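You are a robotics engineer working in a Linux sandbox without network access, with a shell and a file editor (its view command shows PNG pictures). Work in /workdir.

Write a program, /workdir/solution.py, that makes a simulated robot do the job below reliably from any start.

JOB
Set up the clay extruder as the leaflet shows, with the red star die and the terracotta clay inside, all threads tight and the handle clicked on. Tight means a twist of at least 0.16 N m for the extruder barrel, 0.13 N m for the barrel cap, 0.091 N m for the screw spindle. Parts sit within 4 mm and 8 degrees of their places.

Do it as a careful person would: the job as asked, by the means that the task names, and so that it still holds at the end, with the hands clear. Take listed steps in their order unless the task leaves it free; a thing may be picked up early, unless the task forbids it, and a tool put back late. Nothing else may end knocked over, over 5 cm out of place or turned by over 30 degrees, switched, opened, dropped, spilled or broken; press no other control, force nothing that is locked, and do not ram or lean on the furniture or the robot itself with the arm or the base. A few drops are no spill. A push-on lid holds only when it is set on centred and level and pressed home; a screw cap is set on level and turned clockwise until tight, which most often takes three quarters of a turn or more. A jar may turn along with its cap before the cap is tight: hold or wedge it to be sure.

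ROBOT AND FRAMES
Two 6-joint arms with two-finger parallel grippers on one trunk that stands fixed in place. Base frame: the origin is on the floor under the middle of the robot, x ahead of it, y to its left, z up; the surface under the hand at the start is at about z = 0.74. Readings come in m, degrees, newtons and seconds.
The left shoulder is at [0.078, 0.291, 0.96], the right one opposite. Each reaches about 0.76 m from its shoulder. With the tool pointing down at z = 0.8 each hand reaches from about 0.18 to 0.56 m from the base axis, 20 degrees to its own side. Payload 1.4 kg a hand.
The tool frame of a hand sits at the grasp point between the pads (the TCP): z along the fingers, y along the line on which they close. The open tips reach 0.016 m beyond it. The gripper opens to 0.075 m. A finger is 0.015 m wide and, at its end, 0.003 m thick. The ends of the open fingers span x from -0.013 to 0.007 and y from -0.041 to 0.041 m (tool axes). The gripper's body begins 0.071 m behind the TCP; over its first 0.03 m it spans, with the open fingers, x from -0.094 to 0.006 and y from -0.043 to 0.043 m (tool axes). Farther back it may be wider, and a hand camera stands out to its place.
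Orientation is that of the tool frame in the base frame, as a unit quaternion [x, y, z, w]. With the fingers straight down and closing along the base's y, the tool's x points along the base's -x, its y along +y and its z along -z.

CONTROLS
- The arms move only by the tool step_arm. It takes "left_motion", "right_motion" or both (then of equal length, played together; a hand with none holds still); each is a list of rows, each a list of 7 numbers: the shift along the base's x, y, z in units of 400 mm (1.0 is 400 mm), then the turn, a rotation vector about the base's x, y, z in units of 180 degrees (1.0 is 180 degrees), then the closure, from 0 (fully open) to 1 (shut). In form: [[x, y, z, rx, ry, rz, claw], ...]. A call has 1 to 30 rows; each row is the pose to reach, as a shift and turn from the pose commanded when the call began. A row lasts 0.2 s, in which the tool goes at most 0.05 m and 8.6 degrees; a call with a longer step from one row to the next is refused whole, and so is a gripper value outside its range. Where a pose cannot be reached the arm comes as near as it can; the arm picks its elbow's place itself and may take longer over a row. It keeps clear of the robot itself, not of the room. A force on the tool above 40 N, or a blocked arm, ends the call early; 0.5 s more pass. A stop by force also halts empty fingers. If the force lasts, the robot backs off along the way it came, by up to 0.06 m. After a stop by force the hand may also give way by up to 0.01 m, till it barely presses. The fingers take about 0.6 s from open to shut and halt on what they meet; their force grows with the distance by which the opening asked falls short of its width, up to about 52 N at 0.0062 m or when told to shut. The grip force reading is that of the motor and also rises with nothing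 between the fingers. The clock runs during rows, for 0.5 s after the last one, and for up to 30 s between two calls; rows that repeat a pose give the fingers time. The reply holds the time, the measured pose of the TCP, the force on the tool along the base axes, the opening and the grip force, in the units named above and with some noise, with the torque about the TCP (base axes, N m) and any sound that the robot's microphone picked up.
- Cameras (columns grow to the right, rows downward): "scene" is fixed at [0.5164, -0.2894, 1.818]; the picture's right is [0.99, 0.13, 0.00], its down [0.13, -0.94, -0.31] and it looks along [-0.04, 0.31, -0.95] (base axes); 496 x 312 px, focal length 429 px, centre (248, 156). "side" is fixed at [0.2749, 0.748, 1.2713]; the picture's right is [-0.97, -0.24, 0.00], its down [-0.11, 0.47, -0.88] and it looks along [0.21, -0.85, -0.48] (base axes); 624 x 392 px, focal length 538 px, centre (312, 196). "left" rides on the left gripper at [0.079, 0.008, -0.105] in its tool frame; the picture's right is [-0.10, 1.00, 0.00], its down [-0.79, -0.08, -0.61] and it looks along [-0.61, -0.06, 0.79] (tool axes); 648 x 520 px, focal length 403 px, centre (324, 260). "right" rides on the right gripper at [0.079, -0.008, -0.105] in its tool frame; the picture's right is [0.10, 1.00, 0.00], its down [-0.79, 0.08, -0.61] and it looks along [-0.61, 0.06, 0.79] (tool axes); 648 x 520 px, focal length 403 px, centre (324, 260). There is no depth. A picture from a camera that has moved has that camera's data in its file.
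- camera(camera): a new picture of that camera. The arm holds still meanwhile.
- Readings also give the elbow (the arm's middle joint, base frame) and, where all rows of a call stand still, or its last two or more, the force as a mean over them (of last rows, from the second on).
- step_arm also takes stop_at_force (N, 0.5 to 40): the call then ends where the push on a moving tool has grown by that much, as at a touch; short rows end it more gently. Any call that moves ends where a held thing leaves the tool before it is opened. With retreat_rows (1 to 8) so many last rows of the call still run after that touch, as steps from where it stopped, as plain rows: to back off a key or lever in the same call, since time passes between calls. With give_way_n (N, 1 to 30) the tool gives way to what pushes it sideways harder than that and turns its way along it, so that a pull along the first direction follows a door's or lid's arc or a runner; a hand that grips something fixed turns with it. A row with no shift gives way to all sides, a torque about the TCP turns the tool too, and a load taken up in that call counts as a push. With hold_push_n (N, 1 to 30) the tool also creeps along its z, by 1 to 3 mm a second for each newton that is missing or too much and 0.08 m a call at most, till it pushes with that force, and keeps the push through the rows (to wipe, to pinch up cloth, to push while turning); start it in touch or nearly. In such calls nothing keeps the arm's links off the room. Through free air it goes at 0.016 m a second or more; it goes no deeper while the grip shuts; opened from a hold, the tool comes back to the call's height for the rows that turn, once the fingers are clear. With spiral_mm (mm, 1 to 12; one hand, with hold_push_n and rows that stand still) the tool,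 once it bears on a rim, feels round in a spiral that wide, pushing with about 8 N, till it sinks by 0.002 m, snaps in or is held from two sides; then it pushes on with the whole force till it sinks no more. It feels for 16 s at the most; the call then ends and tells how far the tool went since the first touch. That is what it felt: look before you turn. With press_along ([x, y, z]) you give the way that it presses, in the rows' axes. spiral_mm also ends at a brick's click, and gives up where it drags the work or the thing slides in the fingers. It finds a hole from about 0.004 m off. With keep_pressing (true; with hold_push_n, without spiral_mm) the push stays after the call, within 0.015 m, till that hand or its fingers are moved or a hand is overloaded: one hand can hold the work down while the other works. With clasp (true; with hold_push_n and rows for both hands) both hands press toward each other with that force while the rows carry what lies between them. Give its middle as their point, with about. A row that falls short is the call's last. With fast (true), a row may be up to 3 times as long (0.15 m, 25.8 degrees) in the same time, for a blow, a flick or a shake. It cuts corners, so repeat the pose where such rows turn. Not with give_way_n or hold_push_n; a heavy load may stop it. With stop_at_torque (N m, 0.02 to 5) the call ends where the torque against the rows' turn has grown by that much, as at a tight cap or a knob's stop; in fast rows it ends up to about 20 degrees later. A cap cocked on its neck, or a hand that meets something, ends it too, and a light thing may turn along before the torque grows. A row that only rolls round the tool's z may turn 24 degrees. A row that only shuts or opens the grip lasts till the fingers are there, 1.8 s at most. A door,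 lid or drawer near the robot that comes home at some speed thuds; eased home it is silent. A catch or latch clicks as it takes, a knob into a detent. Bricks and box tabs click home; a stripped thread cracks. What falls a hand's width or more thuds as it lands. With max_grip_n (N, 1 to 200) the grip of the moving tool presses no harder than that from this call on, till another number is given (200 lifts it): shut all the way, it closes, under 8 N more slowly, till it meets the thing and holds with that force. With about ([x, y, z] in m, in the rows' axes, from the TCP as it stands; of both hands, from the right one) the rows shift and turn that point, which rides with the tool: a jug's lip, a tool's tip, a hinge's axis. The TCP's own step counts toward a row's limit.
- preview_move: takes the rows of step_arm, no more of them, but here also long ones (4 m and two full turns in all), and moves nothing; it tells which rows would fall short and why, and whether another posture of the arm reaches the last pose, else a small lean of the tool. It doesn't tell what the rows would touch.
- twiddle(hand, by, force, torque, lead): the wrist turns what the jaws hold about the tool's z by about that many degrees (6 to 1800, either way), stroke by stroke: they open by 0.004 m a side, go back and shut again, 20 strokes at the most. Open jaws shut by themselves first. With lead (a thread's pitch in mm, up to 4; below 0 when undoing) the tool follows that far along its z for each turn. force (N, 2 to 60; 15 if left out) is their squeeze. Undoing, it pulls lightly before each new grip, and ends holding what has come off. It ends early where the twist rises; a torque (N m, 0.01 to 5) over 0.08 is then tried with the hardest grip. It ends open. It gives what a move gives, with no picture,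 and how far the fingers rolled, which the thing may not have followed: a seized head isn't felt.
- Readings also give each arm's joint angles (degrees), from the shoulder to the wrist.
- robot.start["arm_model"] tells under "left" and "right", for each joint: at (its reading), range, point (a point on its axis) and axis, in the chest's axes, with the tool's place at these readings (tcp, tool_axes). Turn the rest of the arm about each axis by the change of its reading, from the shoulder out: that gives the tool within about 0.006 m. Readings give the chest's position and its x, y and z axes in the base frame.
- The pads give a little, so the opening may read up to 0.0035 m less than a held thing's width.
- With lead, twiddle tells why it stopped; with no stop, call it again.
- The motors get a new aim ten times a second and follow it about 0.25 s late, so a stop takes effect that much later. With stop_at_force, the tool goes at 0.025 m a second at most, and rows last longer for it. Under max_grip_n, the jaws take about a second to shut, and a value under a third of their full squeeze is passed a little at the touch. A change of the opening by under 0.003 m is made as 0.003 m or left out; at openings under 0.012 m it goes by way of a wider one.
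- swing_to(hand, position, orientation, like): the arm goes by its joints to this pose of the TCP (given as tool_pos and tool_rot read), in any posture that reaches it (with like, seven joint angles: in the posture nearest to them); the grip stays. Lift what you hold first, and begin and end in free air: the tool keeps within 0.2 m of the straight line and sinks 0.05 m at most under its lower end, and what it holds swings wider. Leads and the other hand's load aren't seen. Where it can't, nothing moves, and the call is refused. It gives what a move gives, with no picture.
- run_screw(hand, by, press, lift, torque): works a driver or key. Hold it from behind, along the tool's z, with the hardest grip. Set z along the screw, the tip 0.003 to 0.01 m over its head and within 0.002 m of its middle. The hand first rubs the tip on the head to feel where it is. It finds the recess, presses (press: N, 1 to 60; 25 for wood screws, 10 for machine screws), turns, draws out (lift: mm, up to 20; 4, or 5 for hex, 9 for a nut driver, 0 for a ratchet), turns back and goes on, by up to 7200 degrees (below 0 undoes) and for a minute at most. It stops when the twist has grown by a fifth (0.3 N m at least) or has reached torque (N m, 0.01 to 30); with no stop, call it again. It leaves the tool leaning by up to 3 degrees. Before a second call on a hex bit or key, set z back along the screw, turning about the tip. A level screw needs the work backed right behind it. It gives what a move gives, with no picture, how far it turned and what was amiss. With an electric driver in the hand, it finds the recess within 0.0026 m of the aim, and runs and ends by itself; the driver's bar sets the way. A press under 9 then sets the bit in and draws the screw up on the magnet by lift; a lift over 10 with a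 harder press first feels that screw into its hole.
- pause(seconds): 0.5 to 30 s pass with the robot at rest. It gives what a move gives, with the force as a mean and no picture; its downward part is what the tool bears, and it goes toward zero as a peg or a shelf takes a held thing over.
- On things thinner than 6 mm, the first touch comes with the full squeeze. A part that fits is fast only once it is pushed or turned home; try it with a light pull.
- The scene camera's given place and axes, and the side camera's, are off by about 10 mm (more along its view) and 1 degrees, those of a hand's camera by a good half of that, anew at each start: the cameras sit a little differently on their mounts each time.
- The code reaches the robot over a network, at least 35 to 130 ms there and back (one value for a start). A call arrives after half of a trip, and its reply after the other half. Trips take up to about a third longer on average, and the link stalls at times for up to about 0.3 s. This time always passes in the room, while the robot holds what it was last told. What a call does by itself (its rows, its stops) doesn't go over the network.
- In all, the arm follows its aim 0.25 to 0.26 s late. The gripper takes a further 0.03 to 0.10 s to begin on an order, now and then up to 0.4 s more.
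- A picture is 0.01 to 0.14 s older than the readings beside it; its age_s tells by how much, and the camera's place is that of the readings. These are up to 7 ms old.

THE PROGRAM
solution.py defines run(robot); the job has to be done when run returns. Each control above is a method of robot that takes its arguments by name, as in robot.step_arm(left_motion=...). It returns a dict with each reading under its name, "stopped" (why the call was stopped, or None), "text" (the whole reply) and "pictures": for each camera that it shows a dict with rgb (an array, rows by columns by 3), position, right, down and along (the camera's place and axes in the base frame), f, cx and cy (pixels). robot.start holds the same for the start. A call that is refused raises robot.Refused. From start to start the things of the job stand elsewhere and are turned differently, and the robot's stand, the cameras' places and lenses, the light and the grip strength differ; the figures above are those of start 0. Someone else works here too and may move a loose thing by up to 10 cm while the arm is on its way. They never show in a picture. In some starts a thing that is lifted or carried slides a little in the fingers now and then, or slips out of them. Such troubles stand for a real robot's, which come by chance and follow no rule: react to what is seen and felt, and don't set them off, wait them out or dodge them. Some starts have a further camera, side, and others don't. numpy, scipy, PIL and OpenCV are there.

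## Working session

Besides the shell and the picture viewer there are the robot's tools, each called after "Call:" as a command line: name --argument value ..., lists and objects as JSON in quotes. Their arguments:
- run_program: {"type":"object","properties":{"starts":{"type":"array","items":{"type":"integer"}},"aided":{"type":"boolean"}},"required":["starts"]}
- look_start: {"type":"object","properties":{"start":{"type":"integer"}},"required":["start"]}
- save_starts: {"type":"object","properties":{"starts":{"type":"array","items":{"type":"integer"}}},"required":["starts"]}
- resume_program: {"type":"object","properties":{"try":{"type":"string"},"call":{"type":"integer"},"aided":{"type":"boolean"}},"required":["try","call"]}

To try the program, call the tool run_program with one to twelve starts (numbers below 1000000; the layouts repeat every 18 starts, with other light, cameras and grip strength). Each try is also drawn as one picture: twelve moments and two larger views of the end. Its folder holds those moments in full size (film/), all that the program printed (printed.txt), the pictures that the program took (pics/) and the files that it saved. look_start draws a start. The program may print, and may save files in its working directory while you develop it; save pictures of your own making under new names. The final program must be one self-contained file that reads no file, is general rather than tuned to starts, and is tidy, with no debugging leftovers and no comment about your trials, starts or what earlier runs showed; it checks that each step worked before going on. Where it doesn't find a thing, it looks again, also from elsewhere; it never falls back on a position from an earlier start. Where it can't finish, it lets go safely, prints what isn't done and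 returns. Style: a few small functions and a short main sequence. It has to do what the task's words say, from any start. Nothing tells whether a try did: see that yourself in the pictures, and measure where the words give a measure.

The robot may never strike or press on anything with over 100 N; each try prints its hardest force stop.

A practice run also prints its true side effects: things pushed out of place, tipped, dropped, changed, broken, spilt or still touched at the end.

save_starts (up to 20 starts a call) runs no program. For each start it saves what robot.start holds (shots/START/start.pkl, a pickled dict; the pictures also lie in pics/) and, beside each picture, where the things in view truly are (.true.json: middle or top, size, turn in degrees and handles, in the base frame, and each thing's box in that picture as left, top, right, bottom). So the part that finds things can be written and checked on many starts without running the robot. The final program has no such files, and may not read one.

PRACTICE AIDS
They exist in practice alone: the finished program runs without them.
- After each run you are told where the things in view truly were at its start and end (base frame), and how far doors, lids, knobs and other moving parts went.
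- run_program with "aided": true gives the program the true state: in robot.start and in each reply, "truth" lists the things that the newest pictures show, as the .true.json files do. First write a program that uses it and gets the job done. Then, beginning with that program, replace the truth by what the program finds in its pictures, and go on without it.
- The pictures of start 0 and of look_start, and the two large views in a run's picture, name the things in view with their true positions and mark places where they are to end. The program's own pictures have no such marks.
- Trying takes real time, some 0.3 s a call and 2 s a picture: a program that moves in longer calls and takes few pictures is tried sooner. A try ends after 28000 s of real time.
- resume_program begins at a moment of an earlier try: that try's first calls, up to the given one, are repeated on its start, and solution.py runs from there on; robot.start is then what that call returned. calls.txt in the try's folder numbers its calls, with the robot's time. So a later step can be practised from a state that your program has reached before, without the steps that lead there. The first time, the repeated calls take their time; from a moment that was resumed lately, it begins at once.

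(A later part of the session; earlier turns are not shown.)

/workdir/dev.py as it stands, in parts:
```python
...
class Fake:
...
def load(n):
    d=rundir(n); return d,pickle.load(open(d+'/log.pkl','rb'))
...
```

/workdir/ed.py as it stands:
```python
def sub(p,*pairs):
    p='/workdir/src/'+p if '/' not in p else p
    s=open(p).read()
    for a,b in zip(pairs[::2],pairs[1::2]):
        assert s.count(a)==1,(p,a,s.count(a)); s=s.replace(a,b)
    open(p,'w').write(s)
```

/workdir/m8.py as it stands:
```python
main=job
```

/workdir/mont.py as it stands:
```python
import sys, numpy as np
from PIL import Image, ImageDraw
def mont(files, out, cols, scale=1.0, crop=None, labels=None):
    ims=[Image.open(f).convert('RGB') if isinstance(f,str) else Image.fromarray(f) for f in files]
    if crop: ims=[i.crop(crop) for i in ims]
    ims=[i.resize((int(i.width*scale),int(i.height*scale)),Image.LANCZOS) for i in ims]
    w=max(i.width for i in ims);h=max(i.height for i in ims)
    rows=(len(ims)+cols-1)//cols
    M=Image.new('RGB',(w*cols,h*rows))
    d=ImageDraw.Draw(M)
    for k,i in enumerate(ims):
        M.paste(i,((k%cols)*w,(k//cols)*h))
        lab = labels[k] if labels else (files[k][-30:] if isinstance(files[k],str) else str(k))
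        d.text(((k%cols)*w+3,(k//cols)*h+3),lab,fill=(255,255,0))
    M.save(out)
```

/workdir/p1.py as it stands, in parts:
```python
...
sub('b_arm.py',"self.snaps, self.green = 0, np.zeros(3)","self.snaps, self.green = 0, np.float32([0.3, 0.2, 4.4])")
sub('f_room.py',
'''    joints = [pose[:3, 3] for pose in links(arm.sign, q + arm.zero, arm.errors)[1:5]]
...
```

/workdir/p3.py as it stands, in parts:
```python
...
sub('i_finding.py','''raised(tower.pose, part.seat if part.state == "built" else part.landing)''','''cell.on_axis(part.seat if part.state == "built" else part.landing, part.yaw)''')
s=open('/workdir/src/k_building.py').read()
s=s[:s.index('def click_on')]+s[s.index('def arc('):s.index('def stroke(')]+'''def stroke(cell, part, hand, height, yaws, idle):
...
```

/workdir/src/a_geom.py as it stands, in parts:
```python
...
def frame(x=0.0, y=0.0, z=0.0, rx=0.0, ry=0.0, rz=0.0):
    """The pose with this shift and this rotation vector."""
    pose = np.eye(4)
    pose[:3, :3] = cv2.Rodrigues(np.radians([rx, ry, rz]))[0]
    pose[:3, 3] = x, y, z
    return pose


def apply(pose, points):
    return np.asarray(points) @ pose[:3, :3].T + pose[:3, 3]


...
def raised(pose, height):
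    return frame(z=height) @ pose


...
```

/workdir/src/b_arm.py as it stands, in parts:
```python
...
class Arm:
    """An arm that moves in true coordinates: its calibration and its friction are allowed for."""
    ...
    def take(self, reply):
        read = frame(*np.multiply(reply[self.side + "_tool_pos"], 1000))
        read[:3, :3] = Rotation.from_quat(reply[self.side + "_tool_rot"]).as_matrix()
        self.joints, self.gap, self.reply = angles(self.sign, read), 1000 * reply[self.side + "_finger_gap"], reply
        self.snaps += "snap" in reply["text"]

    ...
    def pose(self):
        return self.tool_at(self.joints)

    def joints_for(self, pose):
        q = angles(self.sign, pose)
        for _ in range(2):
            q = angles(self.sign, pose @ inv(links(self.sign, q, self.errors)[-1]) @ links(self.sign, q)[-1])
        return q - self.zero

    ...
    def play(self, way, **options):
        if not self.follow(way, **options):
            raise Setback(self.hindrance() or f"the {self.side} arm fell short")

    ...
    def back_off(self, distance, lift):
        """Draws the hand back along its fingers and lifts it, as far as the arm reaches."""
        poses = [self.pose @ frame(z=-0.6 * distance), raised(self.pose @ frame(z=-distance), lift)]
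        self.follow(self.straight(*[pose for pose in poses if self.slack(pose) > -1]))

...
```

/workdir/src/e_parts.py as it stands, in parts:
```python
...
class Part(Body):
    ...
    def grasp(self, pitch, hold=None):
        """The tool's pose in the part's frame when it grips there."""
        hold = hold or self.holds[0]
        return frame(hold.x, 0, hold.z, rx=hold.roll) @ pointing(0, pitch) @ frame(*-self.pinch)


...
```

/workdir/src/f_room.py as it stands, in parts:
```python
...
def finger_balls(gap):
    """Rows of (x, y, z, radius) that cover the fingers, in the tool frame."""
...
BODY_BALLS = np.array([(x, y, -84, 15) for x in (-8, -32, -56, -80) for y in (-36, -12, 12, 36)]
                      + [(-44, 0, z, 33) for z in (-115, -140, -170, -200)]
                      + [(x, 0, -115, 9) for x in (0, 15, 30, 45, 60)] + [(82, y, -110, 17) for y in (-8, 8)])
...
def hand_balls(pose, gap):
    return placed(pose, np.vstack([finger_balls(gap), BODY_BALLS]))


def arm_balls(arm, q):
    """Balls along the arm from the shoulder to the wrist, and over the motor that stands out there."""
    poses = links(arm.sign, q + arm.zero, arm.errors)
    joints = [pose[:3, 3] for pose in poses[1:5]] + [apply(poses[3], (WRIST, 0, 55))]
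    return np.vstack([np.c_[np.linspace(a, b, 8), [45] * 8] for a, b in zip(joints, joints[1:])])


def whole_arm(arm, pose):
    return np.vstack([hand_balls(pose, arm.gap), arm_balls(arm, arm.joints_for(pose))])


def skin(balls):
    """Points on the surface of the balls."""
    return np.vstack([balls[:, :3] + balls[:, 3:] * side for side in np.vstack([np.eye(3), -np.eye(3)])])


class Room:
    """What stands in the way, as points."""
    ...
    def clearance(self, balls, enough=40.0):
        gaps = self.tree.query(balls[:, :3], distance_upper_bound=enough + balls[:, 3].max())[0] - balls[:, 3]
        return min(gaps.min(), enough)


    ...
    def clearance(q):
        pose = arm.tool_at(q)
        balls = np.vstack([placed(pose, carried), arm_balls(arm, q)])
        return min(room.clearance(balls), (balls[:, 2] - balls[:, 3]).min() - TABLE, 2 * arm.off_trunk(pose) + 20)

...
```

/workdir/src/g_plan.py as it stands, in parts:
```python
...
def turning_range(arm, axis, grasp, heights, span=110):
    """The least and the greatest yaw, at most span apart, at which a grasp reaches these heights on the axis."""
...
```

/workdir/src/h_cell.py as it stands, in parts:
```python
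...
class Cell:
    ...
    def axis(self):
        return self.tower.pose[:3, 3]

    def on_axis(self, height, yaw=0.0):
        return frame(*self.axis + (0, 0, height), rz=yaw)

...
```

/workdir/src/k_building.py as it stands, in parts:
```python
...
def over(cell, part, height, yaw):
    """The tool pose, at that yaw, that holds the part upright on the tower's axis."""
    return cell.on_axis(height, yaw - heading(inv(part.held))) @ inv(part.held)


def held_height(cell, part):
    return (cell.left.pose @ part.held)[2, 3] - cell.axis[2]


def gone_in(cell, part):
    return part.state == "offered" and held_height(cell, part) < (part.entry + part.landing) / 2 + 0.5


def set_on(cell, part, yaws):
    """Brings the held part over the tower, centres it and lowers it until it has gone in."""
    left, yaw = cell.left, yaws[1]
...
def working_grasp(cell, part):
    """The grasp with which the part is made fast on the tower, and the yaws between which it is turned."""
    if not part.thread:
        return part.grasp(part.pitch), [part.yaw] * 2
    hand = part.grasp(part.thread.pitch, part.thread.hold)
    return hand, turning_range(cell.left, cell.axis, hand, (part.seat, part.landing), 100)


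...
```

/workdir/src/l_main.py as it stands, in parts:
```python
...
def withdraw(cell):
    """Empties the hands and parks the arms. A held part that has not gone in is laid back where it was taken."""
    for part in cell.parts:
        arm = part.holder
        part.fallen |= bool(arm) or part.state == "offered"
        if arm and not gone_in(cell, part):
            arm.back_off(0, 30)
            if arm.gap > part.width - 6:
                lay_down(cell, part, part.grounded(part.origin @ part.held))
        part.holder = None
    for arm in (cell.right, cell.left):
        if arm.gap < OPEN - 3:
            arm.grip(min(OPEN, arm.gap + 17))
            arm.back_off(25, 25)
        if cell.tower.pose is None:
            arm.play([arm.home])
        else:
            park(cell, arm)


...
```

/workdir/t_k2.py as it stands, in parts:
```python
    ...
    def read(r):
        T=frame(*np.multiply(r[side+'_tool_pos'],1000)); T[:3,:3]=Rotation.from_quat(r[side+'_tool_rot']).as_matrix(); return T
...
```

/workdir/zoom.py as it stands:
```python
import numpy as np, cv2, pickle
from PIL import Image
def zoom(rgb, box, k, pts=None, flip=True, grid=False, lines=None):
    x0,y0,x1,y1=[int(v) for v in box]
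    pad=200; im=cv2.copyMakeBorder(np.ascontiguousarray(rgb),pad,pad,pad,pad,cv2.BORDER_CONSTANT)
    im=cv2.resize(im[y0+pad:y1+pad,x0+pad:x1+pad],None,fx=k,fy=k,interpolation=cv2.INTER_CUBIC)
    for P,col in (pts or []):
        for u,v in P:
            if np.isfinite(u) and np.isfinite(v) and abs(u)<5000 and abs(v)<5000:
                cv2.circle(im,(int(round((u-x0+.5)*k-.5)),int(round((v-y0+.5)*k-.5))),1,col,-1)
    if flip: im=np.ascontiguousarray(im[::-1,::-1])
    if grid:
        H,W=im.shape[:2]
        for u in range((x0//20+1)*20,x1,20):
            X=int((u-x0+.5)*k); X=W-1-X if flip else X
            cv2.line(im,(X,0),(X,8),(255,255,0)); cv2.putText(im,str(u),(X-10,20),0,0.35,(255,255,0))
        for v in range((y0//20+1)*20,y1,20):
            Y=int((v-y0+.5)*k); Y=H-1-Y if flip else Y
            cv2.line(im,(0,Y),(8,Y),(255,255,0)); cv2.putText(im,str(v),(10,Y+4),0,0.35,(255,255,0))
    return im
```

```bash
cd /workdir; cp -r src bak/src_0030; python3 - <<'E'
from ed import sub
sub('src/k_building.py','''def gone_in(cell, part):
    return part.state == "offered" and held_height(cell, part) < (part.entry + part.landing) / 2 + 0.5
''','''def gone_in(cell, part):
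    """Whether the held part is down in its place. A ridge can pass for the spindle's tip, so its centring counts too."""
    x, y, height = apply(cell.left.pose @ part.held, (0, 0, 0)) - cell.axis
    doubt = 3.5 * (part.name == "spindle" and math.hypot(x, y) < 3)
    return part.state == "offered" and height < (part.entry + part.landing) / 2 + 0.5 + doubt
''')
sub('src/l_main.py','''            arm.back_off(0, 30)
            if arm.gap > part.width - 6:
''','''            arm.back_off(0, 30)
            stuck = part.state == "offered" and held_height(cell, part) < part.entry + 10
            if stuck:
                arm.play([arm.joints])
            elif arm.gap > part.width - 6:
''')
E
cat ed.py; grep -c "left the tool" runs/034*/lines.txt runs/032*/lines.txt | tr '\n' ' '; grep -n -B6 -A3 "fell short" runs/034_start175/lines.txt | cut -c1-220
```

```text
def sub(p,*pairs):
    p='/workdir/src/'+p if '/' not in p else p
    s=open(p).read()
    for a,b in zip(pairs[::2],pairs[1::2]):
        assert s.count(a)==1,(p,a,s.count(a)); s=s.replace(a,b)
    open(p,'w').write(s)
runs/034_start165/lines.txt:0 runs/034_start166/lines.txt:0 runs/034_start167/lines.txt:0 runs/034_start168/lines.txt:0 runs/034_start169/lines.txt:2 runs/034_start170/lines.txt:0 runs/034_start171/lines.txt:0 runs/034_start172/lines.txt:0 runs/034_start173/lines.txt:0 runs/034_start174/lines.txt:0 runs/034_start175/lines.txt:0 runs/034_start176/lines.txt:0 runs/032_start143/lines.txt:4 runs/032_start144/lines.txt:0 runs/032_start147/lines.txt:0 runs/032_start148/lines.txt:0 runs/032_start149/lines.txt:0 runs/032_start150/lines.txt:2 runs/032_start151/lines.txt:0 runs/032_start152/lines.txt:2 runs/032_start153/lines.txt:4 runs/032_start154/lines.txt:2 runs/032_start155/lines.txt:2 runs/032_start156/lines.txt:0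 986-[434]   travel right 1 -5.0 [37, 37]
987-[435] right missed [-0.62  0.86 -2.26  1.61 -0.29 -0.3 ] run [ 9.  9. -9. -9. -9. -9.]
988-[437]   post 29 [ 297.    9. 1118.]
989-[437]   travel right 2 -0.8 [37, 35]
990-[438] right missed [ 6.08  1.34 -5.85  4.57  9.43 14.55] run [ 9.   4.8 -9.   9.   9.   9. ]
991-[438] right STOPPED  ['right hand out of reach, approached as far as the arm can: row 11 (row 11: the arm would meet the other arm; short by 0.01 m and 3.0 degrees)']
992:[438] SETBACK the right arm fell short
993-[439] left missed [ 0.07 -2.95 -4.14  6.9  -0.07 -0.14] run [-0.  -2.9 -4.2  7.2 -0.  -0. ]
994-[439] left STOPPED  ['left hand out of reach, approached as far as the arm can: row 2 (row 2: the arm would meet the other arm; short by 0.007 m and 1.0 degrees)']
995-[439]   travel right 1 -3.0 [33, 37]
```

```bash
cd /workdir; sed -n '975,1012p' runs/034_start175/lines.txt | sed -E 's/np\.float64//g; s/  +/ /g; s/\[ /[/g' | cut -c1-200; grep -h "meet the other" runs/0[23]*/lines.txt | wc -l;  grep -l "meet the other" runs/0[23]*/lines.txt; grep -h "STOPPED" runs/03*/lines.txt | grep -v "left the tool" | cut -c1-260
```

```text
[430] settle [0.17 0.09 -0.38 -0.11 0.03 0.01] 0.44
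[430] miss [-0.2 -0.1 0.6 0.2 -0.1 -0. ]
[431] left missed [-0.03 0.02 -0.03 0.02 0. -0.03] run [0. 0. 0. 0. 0. 0.]
[431] gap 25.5
[432] left missed [-0.05 -0.66 0.84 -0.26 -0.23 0.21] run [-0.1 -4.3 -2.4 6.7 -0.2 -0.1]
[433] fit spindle [0.64, 0.31, 0.37, 0.64, 0.64, 0.66, 0.49] [0.7 0. -2.7 -0.2 0.4 0.2]
[433] TRUTH spindle [379. 8. 795.] -60.0 90 model [367.4 -4.6 796.4]
[433] CHECKPOINT spindle_held 433 t 831.8
[433] travel left 3 -1.2 [35, 21]
[434] left missed [-0.84 -0.19 -0.12 -1.96 0.09 -0.8 ] run [-1.4 9. 9. -9. -1.3 -9. ]
[434] post 29 [459. -43. 1028.]
[434] travel right 1 -5.0 [37, 37]
[435] right missed [-0.62 0.86 -2.26 1.61 -0.29 -0.3 ] run [9. 9. -9. -9. -9. -9.]
[437] post 29 [297. 9. 1118.]
[437] travel right 2 -0.8 [37, 35]
[438] right missed [6.08 1.34 -5.85 4.57 9.43 14.55] run [9. 4.8 -9. 9. 9. 9. ]
[438] right STOPPED ['right hand out of reach, approached as far as the arm can: row 11 (row 11: the arm would meet the other arm; short by 0.01 m and 3.0 degrees)']
[438] SETBACK the right arm fell short
[439] left missed [0.07 -2.95 -4.14 6.9 -0.07 -0.14] run [-0. -2.9 -4.2 7.2 -0. -0. ]
[439] left STOPPED ['left hand out of reach, approached as far as the arm can: row 2 (row 2: the arm would meet the other arm; short by 0.007 m and 1.0 degrees)']
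[439] travel right 1 -3.0 [33, 37]
[441] right missed [0.34 -0.28 0.71 -0.06 -1.09 0.58] run [-9. -9. 9. -2.7 0.8 -9. ]
[441] travel left 3 -1.9 [13, 35]
[443] left missed [0.1 -0.97 1.06 0.02 -0.23 -0.13] run [-4.4 9. 5.5 -8.8 -9. 9. ]
[444] fit spindle [0.59, 0.62, 0.34, 0.6, 0.42, 0.62, 0.6] [-0.5 -0.4 -3.2 0.3 -0.5 -0. ]
[445] left missed [0.05 -0.55 0.24 0.66 -0.33 0.11] run [-0.2 2.6 2.4 -4.4 -0.7 -0.5]
[446] left missed [-0.18 0.49 -0.61 0.71 0. -0.25] run [0.1 0.6 0.7 -0.9 -0.3 0.1]
[447] left missed [-0.02 -0.12 -0.45 0.41 0.02 -0.14] run [0. 0. 0. 0. 0. 0.]
[447] laid [-1.3 -1.1 -2.6 -0.2 -0.3 0.2] [-3.0, 3.1, 2.9]
[448] left missed [0.23 0.09 0.01 0.02 -0.02 0.11] run [0. 0. 0. 0. 0. 0.]
[449] left missed [-0. 0.71 -0.84 0.7 -0.1 0.05] run [-0. -4.4 -2.5 6.9 0. -0. ]
[450] right missed [0.02 -0.08 -0.08 -0.06 0.29 -0.1 ] run [0. 0. 0. 0. 0. 0.]
[451] right missed [0.17 0.06 0.29 0.06 0.25 -0.06] run [0.2 -0. -3.4 3.4 0. 0.2]
[452] left missed [-0.02 -0.03 0.05 -0.02 0. -0.02] run [0. 0. 0. 0. 0. 0.]
[453] left missed [0.01 -0.62 0.72 -0.4 -0.12 0.17] run [-0.7 -2.5 -6.9 9. 0.1 -0.7]
[453] travel left 2 -2.3 [29, 37]
[454] left missed [-0.15 0.09 0.42 -0.66 -0.29 -0.7 ] run [-9. -9. 9. 7.1 9. -9. ]
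[455] left missed [-0.21 0.12 -0.22 0.53 0.22 -0.18] run [5.1 4.8 8.3 -0.6 5.6 3.3]
10
runs/030_start126/lines.txt
runs/030_start132/lines.txt
runs/031_start144/lines.txt
runs/032_start147/lines.txt
runs/032_start156/lines.txt
runs/034_start175/lines.txt
[384] left STOPPED  []
[470] left STOPPED  ['left hand out of reach, approached as far as the arm can: row 8 (row 8: the arm would meet the other arm; short by 0.003 m and 1.0 degrees)']
[425] left STOPPED  ['left hand out of reach, approached as far as the arm can: row 21 (row 21: the arm would meet the other arm; short by 0.012 m and 7.0 degrees)']
[617] left STOPPED  ['left hand out of reach, approached as far as the arm can: row 3 (row 3: the arm would meet the other arm; short by 0.004 m and 0.0 degrees)']
[829] left STOPPED  ['left hand out of reach, approached as far as the arm can: row 2 (row 2: the arm would meet the other arm; short by 0.034 m and 6.0 degrees)']
[836] left STOPPED  ['left hand out of reach, approached as far as the arm can: row 3 (row 3: the arm would meet the other arm; short by 0.023 m and 0.0 degrees)']
[926] left STOPPED  ['left hand out of reach, approached as far as the arm can: row 2 (row 2: the arm would meet the other arm; short by 0.038 m and 6.0 degrees)']
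[427] left STOPPED  ['left hand out of reach, approached as far as the arm can: row 25 (row 25: the arm would meet the other arm; short by 0.004 m and 4.0 degrees)']
[297] left STOPPED  ['left hand out of reach, approached as far as the arm can: row 14 (row 14: the arm would meet the other arm; short by 0.001 m and 3.0 degrees)']
[438] right STOPPED  ['right hand out of reach, approached as far as the arm can: row 11 (row 11: the arm would meet the other arm; short by 0.01 m and 3.0 degrees)']
[439] left STOPPED  ['left hand out of reach, approached as far as the arm can: row 2 (row 2: the arm would meet the other arm; short by 0.007 m and 1.0 degrees)']
```

```bash
cd /workdir; cat > t_arms.py <<'E'
import dev
from dev import *
def clear(L,R,r):
    L.take(r); R.take(r)
    a=np.vstack([hand_balls(L.pose,L.gap),arm_balls(L,L.joints)]); b=np.vstack([hand_balls(R.pose,R.gap),arm_balls(R,R.joints)])
    D=norm(a[:,None,:3]-b[None,:,:3],axis=2)-a[:,None,3]-b[None,:,3]; i,j=np.unravel_index(D.argmin(),D.shape)
    n=len(hand_balls(L.pose,L.gap)); nf=len(finger_balls(10))
    nm=lambda k:f'finger' if k<nf else f'body{BODY_BALLS[k-nf][:3].astype(int).tolist()}' if k<n else f'arm{(k-n)/8:.2f}'
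    return round(D.min()),round(Room([skin(a)]).clearance(b,200)),nm(i),nm(j)
ok=[]
for d in sorted(glob.glob('runs/03*')):
    if not os.path.exists(d+'/log.pkl'): continue
    log=pickle.load(open(d+'/log.pkl','rb')); st=dict(log[0][2]); 
    L,R=Arm(Fake(st),'left'),Arm(Fake(st),'right'); best=(999,)
    for i,(n,k,r) in enumerate(log):
        if n=='step_arm' and 'text' in r:
            if 'meet the other' in r['text']: print(d,i,list(k)[0],clear(L,R,r))
            elif 'right_motion' in k or i%3==0: best=min(best,clear(L,R,r))
    ok.append(best)
print(sorted(ok)[:25])
E
OMP_NUM_THREADS=1 python3 t_arms.py
```

```text
runs/030_start126 383 left_motion (8, 14, 'arm2.25', 'finger')
runs/030_start126 470 left_motion (18, 25, 'arm2.12', 'finger')
runs/030_start132 425 left_motion (13, 23, 'arm3.88', 'body[-80, 36, -84]')
runs/031_start144 617 left_motion (13, 39, 'arm1.88', 'finger')
runs/031_start144 829 left_motion (5, 20, 'arm1.88', 'finger')
runs/031_start144 836 left_motion (21, 34, 'arm1.88', 'finger')
runs/031_start144 926 left_motion (6, 23, 'arm1.88', 'finger')
runs/032_start147 427 left_motion (10, 21, 'arm3.88', 'body[-80, 36, -84]')
runs/032_start156 297 left_motion (22, 26, 'body[-44, 0, -200]', 'finger')
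runs/034_start175 438 right_motion (7, 22, 'arm3.88', 'finger')
runs/034_start175 439 left_motion (8, 21, 'arm3.88', 'finger')
[(7, 13, 'arm2.25', 'finger'), (10, 21, 'arm3.88', 'body[-80, 36, -84]'), (17, 21, 'body[-44, 0, -200]', 'finger'), (24, 29, 'body[-44, 0, -200]', 'finger'), (25, 28, 'body[-44, 0, -200]', 'finger'), (26, 29, 'body[-44, 0, -200]', 'finger'), (27, 36, 'arm3.88', 'body[-80, 36, -84]'), (27, 40, 'arm3.88', 'finger'), (31, 32, 'body[-44, 0, -200]', 'finger'), (31, 41, 'arm3.88', 'finger'), (31, 41, 'arm3.88', 'finger'), (32, 35, 'body[-44, 0, -200]', 'finger'), (33, 35, 'body[-44, 0, -200]', 'finger'), (33, 44, 'arm3.88', 'finger'), (35, 38, 'body[-44, 0, -200]', 'finger'), (37, 46, 'arm1.88', 'finger'), (38, 40, 'body[-44, 0, -200]', 'finger'), (39, 44, 'body[-44, 0, -200]', 'finger'), (40, 40, 'finger', 'arm3.88'), (40, 46, 'arm3.88', 'body[-80, 12, -84]'), (41, 43, 'body[-44, 0, -200]', 'finger'), (41, 53, 'arm3.88', 'body[-80, 36, -84]'), (42, 46, 'body[-44, 0, -200]', 'finger'), (43, 49, 'arm3.88', 'finger'), (46, 49, 'arm3.88', 'body[-80, 36, -84]')]
```

```bash
cd /workdir; python3 - <<'E'
from ed import sub
sub('f_room.py','''    return np.vstack([balls[:, :3] + balls[:, 3:] * side for side in np.vstack([np.eye(3), -np.eye(3)])])
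''','''    sides = [side / norm(side) for side in itertools.product((-1, 0, 1), repeat=3) if any(side)]
    return np.vstack([balls[:, :3] + balls[:, 3:] * side for side in sides])
''')
E
cat > t_post.py <<'E'
import dev
from dev import *
G=dev.__dict__
exec(open('e5.py').read(),G)
G['travel']=lambda arm,goal,*a,**k: G.__setitem__('GOAL',goal)
out=[]
G['LOG']=lambda *a: out.append(a[1]) if a[0]=='  post' else 0
class Rb: pass
for d in sorted(glob.glob('runs/034*')+glob.glob('runs/032*')):
    out.clear(); cl=[]
    for name in ('die','barrel','clay','piston','cap','spindle','handle'):
        f=f'{d}/ck_{name}_held.pkl'
        if not os.path.exists(f): continue
        G['REC']=Rb(); G['REC'].truth={}
        cell=G['restore'](None,f); part=[p for p in cell.parts if p.holder][0]; L,R=cell.left,cell.right
        yaws = turning_range(L, cell.axis, part.grasp(part.pitch), part.travel, 70 if part.thread else 0)
        for poses,gap in (([over(cell, part, part.entry, t) for t in yaws],L.gap),):
            try:
                G['watch'](cell,poses); p1=G['GOAL']
                cl.append(round(Room([skin(whole_arm(L,p)) for p in poses]).clearance(whole_arm(R,p1),200)))
                if name in('spindle','handle'):
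                    v=Rb(); v.pose=p1@R.mount; G['watch'](cell,[poses[1]],v)
                    cl.append(-round(Room([skin(whole_arm(L,poses[1]))]).clearance(whole_arm(R,G['GOAL']),200)))
            except Setback as e: out.append('X')
        hand,yaws=working_grasp(cell,part)
        if part.thread:
            try: G['watch'](cell,[cell.on_axis(part.landing, y) @ hand for y in yaws])
            except Setback as e: out.append('X')
    print(d[5:],cell.axis[:2].round(),out,cl)
E
OMP_NUM_THREADS=1 python3 t_post.py
```

```text
032_start143 [505. 105.] [58, 40, 39, 45, 14, 37, 32, 32, 32, 27, 4, 4] [116, 90, 104, 156, 90, 87, -117, 116, -200]
032_start144 [514.  40.] [64, 45, 40, 49, 10, 16, 15, 26, 26, 26, 32, 32] [81, 100, 118, 170, 142, 95, -130, 113, -98]
032_start147 [508. 157.] [25, 42, 41, 46, 22, 22, 22, 33, 33, 30, 8, 8] [159, 102, 112, 114, 125, 85, -88, 200, -200]
032_start148 [520.  46.] [53, 34, 32, 48, 49, 7, 5, 22, 22, 17, 23, 23] [74, 94, 109, 111, 200, 91, -82, 107, -93]
032_start149 [464. 293.] [35, 29, 31, 20, 9, 'X', 'X', 5, 5, 4, 10, 10] [119, 89, 97, 185, 121, -121, 183, -200]
032_start150 [512.  94.] [52, 18, 14, 34, 41, 42, 34, 30, 30, 26, 15, 15] [83, 103, 87, 123, 106, 89, -92, 164, -147]
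032_start151 [518.  89.] [71, 51, 49, 55, 14, 14, 14, 42, 42, 35, 32, 32] [89, 76, 90, 168, 132, 99, -86, 81, -103]
032_start152 [452. 302.] [36, 23, 23, 26, 5, 6, 6, 8, 8, 7, 12, 12] [89, 135, 97, 200, 200, 103, -119, 170, -138]
032_start153 [558. 110.] [18, 35, 34, 51, 16, 39, 37, 37, 37, 31, 18, 18] [200, 89, 103, 152, 82, 91, -113, 104, -91]
032_start154 [522. 154.] [36, 45, 43, 51, 29, 18, 18, 24, 24, 20, 8, 8] [137, 92, 118, 110, 140, 87, -80, 117, -200]
032_start155 [506. 144.] [54, 41, 39, 43, 9] [120, 100, 112, 200]
032_start156 [522. 147.] [61, 41, 38, 49, 44, 21, 21, 12, 12, 12, 15, 15] [86, 86, 106, 109, 136, 95, -114, 154, -189]
034_start165 [508. 158.] [21, 38, 39, 48, 20, 21, 21, 30, 30, 24, 5, 5] [147, 92, 101, 103, 119, 78, -122, 200, -200]
034_start166 [521.  43.] [53, 33, 31, 48, 48, 12, 9, 22, 22, 17, 11, 11] [88, 90, 103, 106, 116, 81, -116, 150, -108]
034_start167 [464. 293.] [37, 28, 31, 15, 10, 'X', 'X', 7, 7, 6] [123, 90, 150, 190, 113, -83]
034_start168 [508.  95.] [47, 13, 11, 26, 40, 39, 30, 27, 27, 22, 7, 7] [107, 119, 110, 112, 86, 92, -109, 192, -200]
034_start169 [519.  88.] [67, 47, 45, 53, 32, 14, 14, 37, 37, 32, 28, 28] [92, 109, 86, 96, 138, 105, -93, 81, -107]
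034_start170 [454. 300.] [35, 20, 21, 27, 26, 6, 6, 7, 7, 7, 12, 12] [86, 122, 98, 88, 200, 101, -116, 169, -137]
034_start171 [559. 109.] [18, 34, 33, 50, 16, 25, 25, 19, 19, 17, 17, 17] [200, 99, 94, 153, 119, 102, -109, 96, -84]
034_start172 [523. 153.] [36, 46, 44, 52, 30, 45, 39, 24, 24, 22, 7, 7] [126, 104, 87, 123, 85, 100, -91, 131, -200]
034_start173 [507. 145.] [54, 40, 39, 46, 11, 12, 12, 26, 26, 22, 5, 5] [90, 98, 110, 157, 116, 75, -122, 200, -200]
034_start174 [521. 148.] [61, 46, 43, 50, 44, 22, 22, 12, 12, 12, 16, 16] [97, 107, 118, 119, 106, 89, -87, 164, -91]
034_start175 [502. 140.] [25, 40, 40, 45, 44, 10, 10, 18, 18, 18, 27, 27] [162, 97, 116, 116, 102, 89, -150, 114, -90]
034_start176 [509. 150.] [52, 39, 39, 48, 13, 31, 28, 12, 12, 12, 20, 20] [105, 86, 93, 98, 83, 94, -158, 100, -120]
```

```bash
cd /workdir; python3 - <<'E'
s=open('t_post.py').read()
s=s.replace("        for poses,gap in","        L.joints=L.joints_for(over(cell,part,part.entry+22,yaws[1])); part.pose=L.pose@part.held; part.state='offered'\n        for poses,gap in")
s=s.replace("        if part.thread:\n","        if part.thread:\n            L.joints=L.joints_for(raised(cell.on_axis(part.landing, yaws[1])@hand@frame(z=-35),20)); L.gap=part.opening\n")
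open('t_post.py','w').write(s)
E
OMP_NUM_THREADS=1 python3 t_post.py
```

```text
032_start143 [505. 105.] [57, 37, 33, 44, 45, 39, 23, 30, 30, 21, 30, 30] [116, 90, 104, 111, 90, 87, -117, 108, -99]
032_start144 [514.  40.] [64, 43, 33, 49, 47, 42, 24, 32, 32, 21, 32, 32] [81, 100, 118, 81, 96, 95, -84, 113, -98]
032_start147 [508. 157.] [58, 41, 36, 46, 46, 37, 29, 30, 30, 22, 30, 30] [91, 102, 112, 114, 125, 85, -88, 117, -101]
032_start148 [520.  46.] [63, 44, 35, 48, 48, 41, 24, 33, 33, 22, 32, 32] [74, 94, 109, 111, 81, 91, -82, 107, -93]
032_start149 [464. 293.] [40, 28, 26, 29, 29, 26, 17, 20, 20, 15, 22, 22] [119, 89, 109, 102, 110, 106, -121, 137, -94]
032_start150 [512.  94.] [59, 41, 36, 46, 45, 41, 29, 34, 34, 22, 29, 29] [83, 104, 87, 123, 106, 89, -92, 118, -110]
032_start151 [518.  89.] [71, 50, 40, 55, 54, 46, 33, 41, 41, 26, 41, 41] [89, 76, 90, 81, 88, 99, -86, 81, -103]
032_start152 [452. 302.] [36, 24, 21, 26, 24, 22, 16, 18, 18, 14, 19, 19] [89, 135, 97, 86, 97, 103, -119, 103, -170]
032_start153 [558. 110.] [62, 43, 39, 51, 49, 44, 29, 37, 37, 27, 34, 34] [107, 89, 103, 109, 82, 91, -113, 104, -85]
032_start154 [522. 154.] [63, 42, 38, 50, 51, 46, 31, 37, 37, 27, 35, 35] [93, 92, 118, 110, 95, 87, -80, 113, -99]
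032_start155 [506. 144.] [54, 39, 32, 43, 43] [120, 100, 112, 115]
032_start156 [522. 147.] [61, 40, 36, 49, 49, 44, 28, 30, 30, 25, 31, 31] [86, 86, 106, 109, 93, 78, -118, 108, -83]
034_start165 [508. 158.] [54, 37, 32, 48, 44, 37, 25, 29, 29, 20, 30, 30] [106, 92, 101, 103, 119, 78, -122, 105, -92]
034_start166 [521.  43.] [60, 43, 34, 48, 47, 37, 23, 31, 31, 20, 31, 31] [88, 90, 103, 106, 116, 81, -116, 105, -93]
034_start167 [464. 293.] [40, 28, 26, 29, 29, 26, 18, 20, 20, 16] [123, 90, 114, 105, 117, 113, -60]
034_start168 [508.  95.] [56, 36, 31, 43, 42, 37, 22, 25, 25, 18, 32, 32] [107, 83, 110, 112, 86, 92, -109, 99, -85]
034_start169 [519.  88.] [67, 46, 37, 53, 52, 44, 32, 37, 37, 24, 34, 34] [92, 109, 86, 96, 93, 105, -93, 81, -107]
034_start170 [454. 300.] [36, 21, 20, 27, 26, 21, 16, 17, 17, 14, 19, 19] [86, 122, 98, 88, 97, 101, -116, 101, -169]
034_start171 [559. 109.] [60, 40, 35, 49, 48, 44, 28, 29, 29, 22, 31, 31] [101, 99, 94, 110, 119, 102, -109, 96, -106]
034_start172 [523. 153.] [61, 47, 41, 52, 52, 41, 35, 38, 38, 26, 34, 34] [85, 104, 87, 123, 85, 100, -91, 82, -105]
034_start173 [507. 145.] [54, 39, 33, 46, 46, 36, 27, 28, 28, 21, 30, 30] [90, 98, 110, 112, 116, 75, -122, 111, -94]
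034_start174 [521. 148.] [61, 45, 39, 50, 49, 44, 31, 32, 32, 24, 32, 32] [97, 107, 118, 119, 106, 89, -87, 119, -94]
034_start175 [502. 140.] [54, 39, 33, 45, 44, 40, 26, 28, 28, 20, 27, 27] [120, 97, 116, 116, 102, 78, -82, 114, -90]
034_start176 [509. 150.] [55, 37, 32, 48, 46, 42, 26, 25, 25, 21, 30, 30] [105, 86, 93, 98, 83, 94, -108, 100, -87]
```

```bash
cd /workdir; python3 build.py e5.py m8.py; cat build.py; (time OMP_NUM_THREADS=1 timeout 550 python3 sim.py 7 2>&1 | tail -5 | cut -c1-200)
```

```text
import glob,sys
src=''.join(open(f).read() for f in sorted(glob.glob('/workdir/src/[a-w]_*.py')))+open('/workdir/src/x_dev.py').read()
for f in sys.argv[1:]: src+='\n'+open(f).read()
compile(src,'solution.py','exec'); open('/workdir/solution.py','w').write(src)
The extruder is set up.
layout 7 calls 421 pics 133 sim 1009 real 99 [('die', 0, 0, 62), ('bar', 0, 0, 57), ('cla', 0, 0, 75), ('pis', 0, 0, 125), ('cap', 0, 0, 142), ('spi', 0, 0, 148), ('han', 0, 0, 216)]
real	1m39.244s
user	1m38.866s
sys	0m0.426s
```

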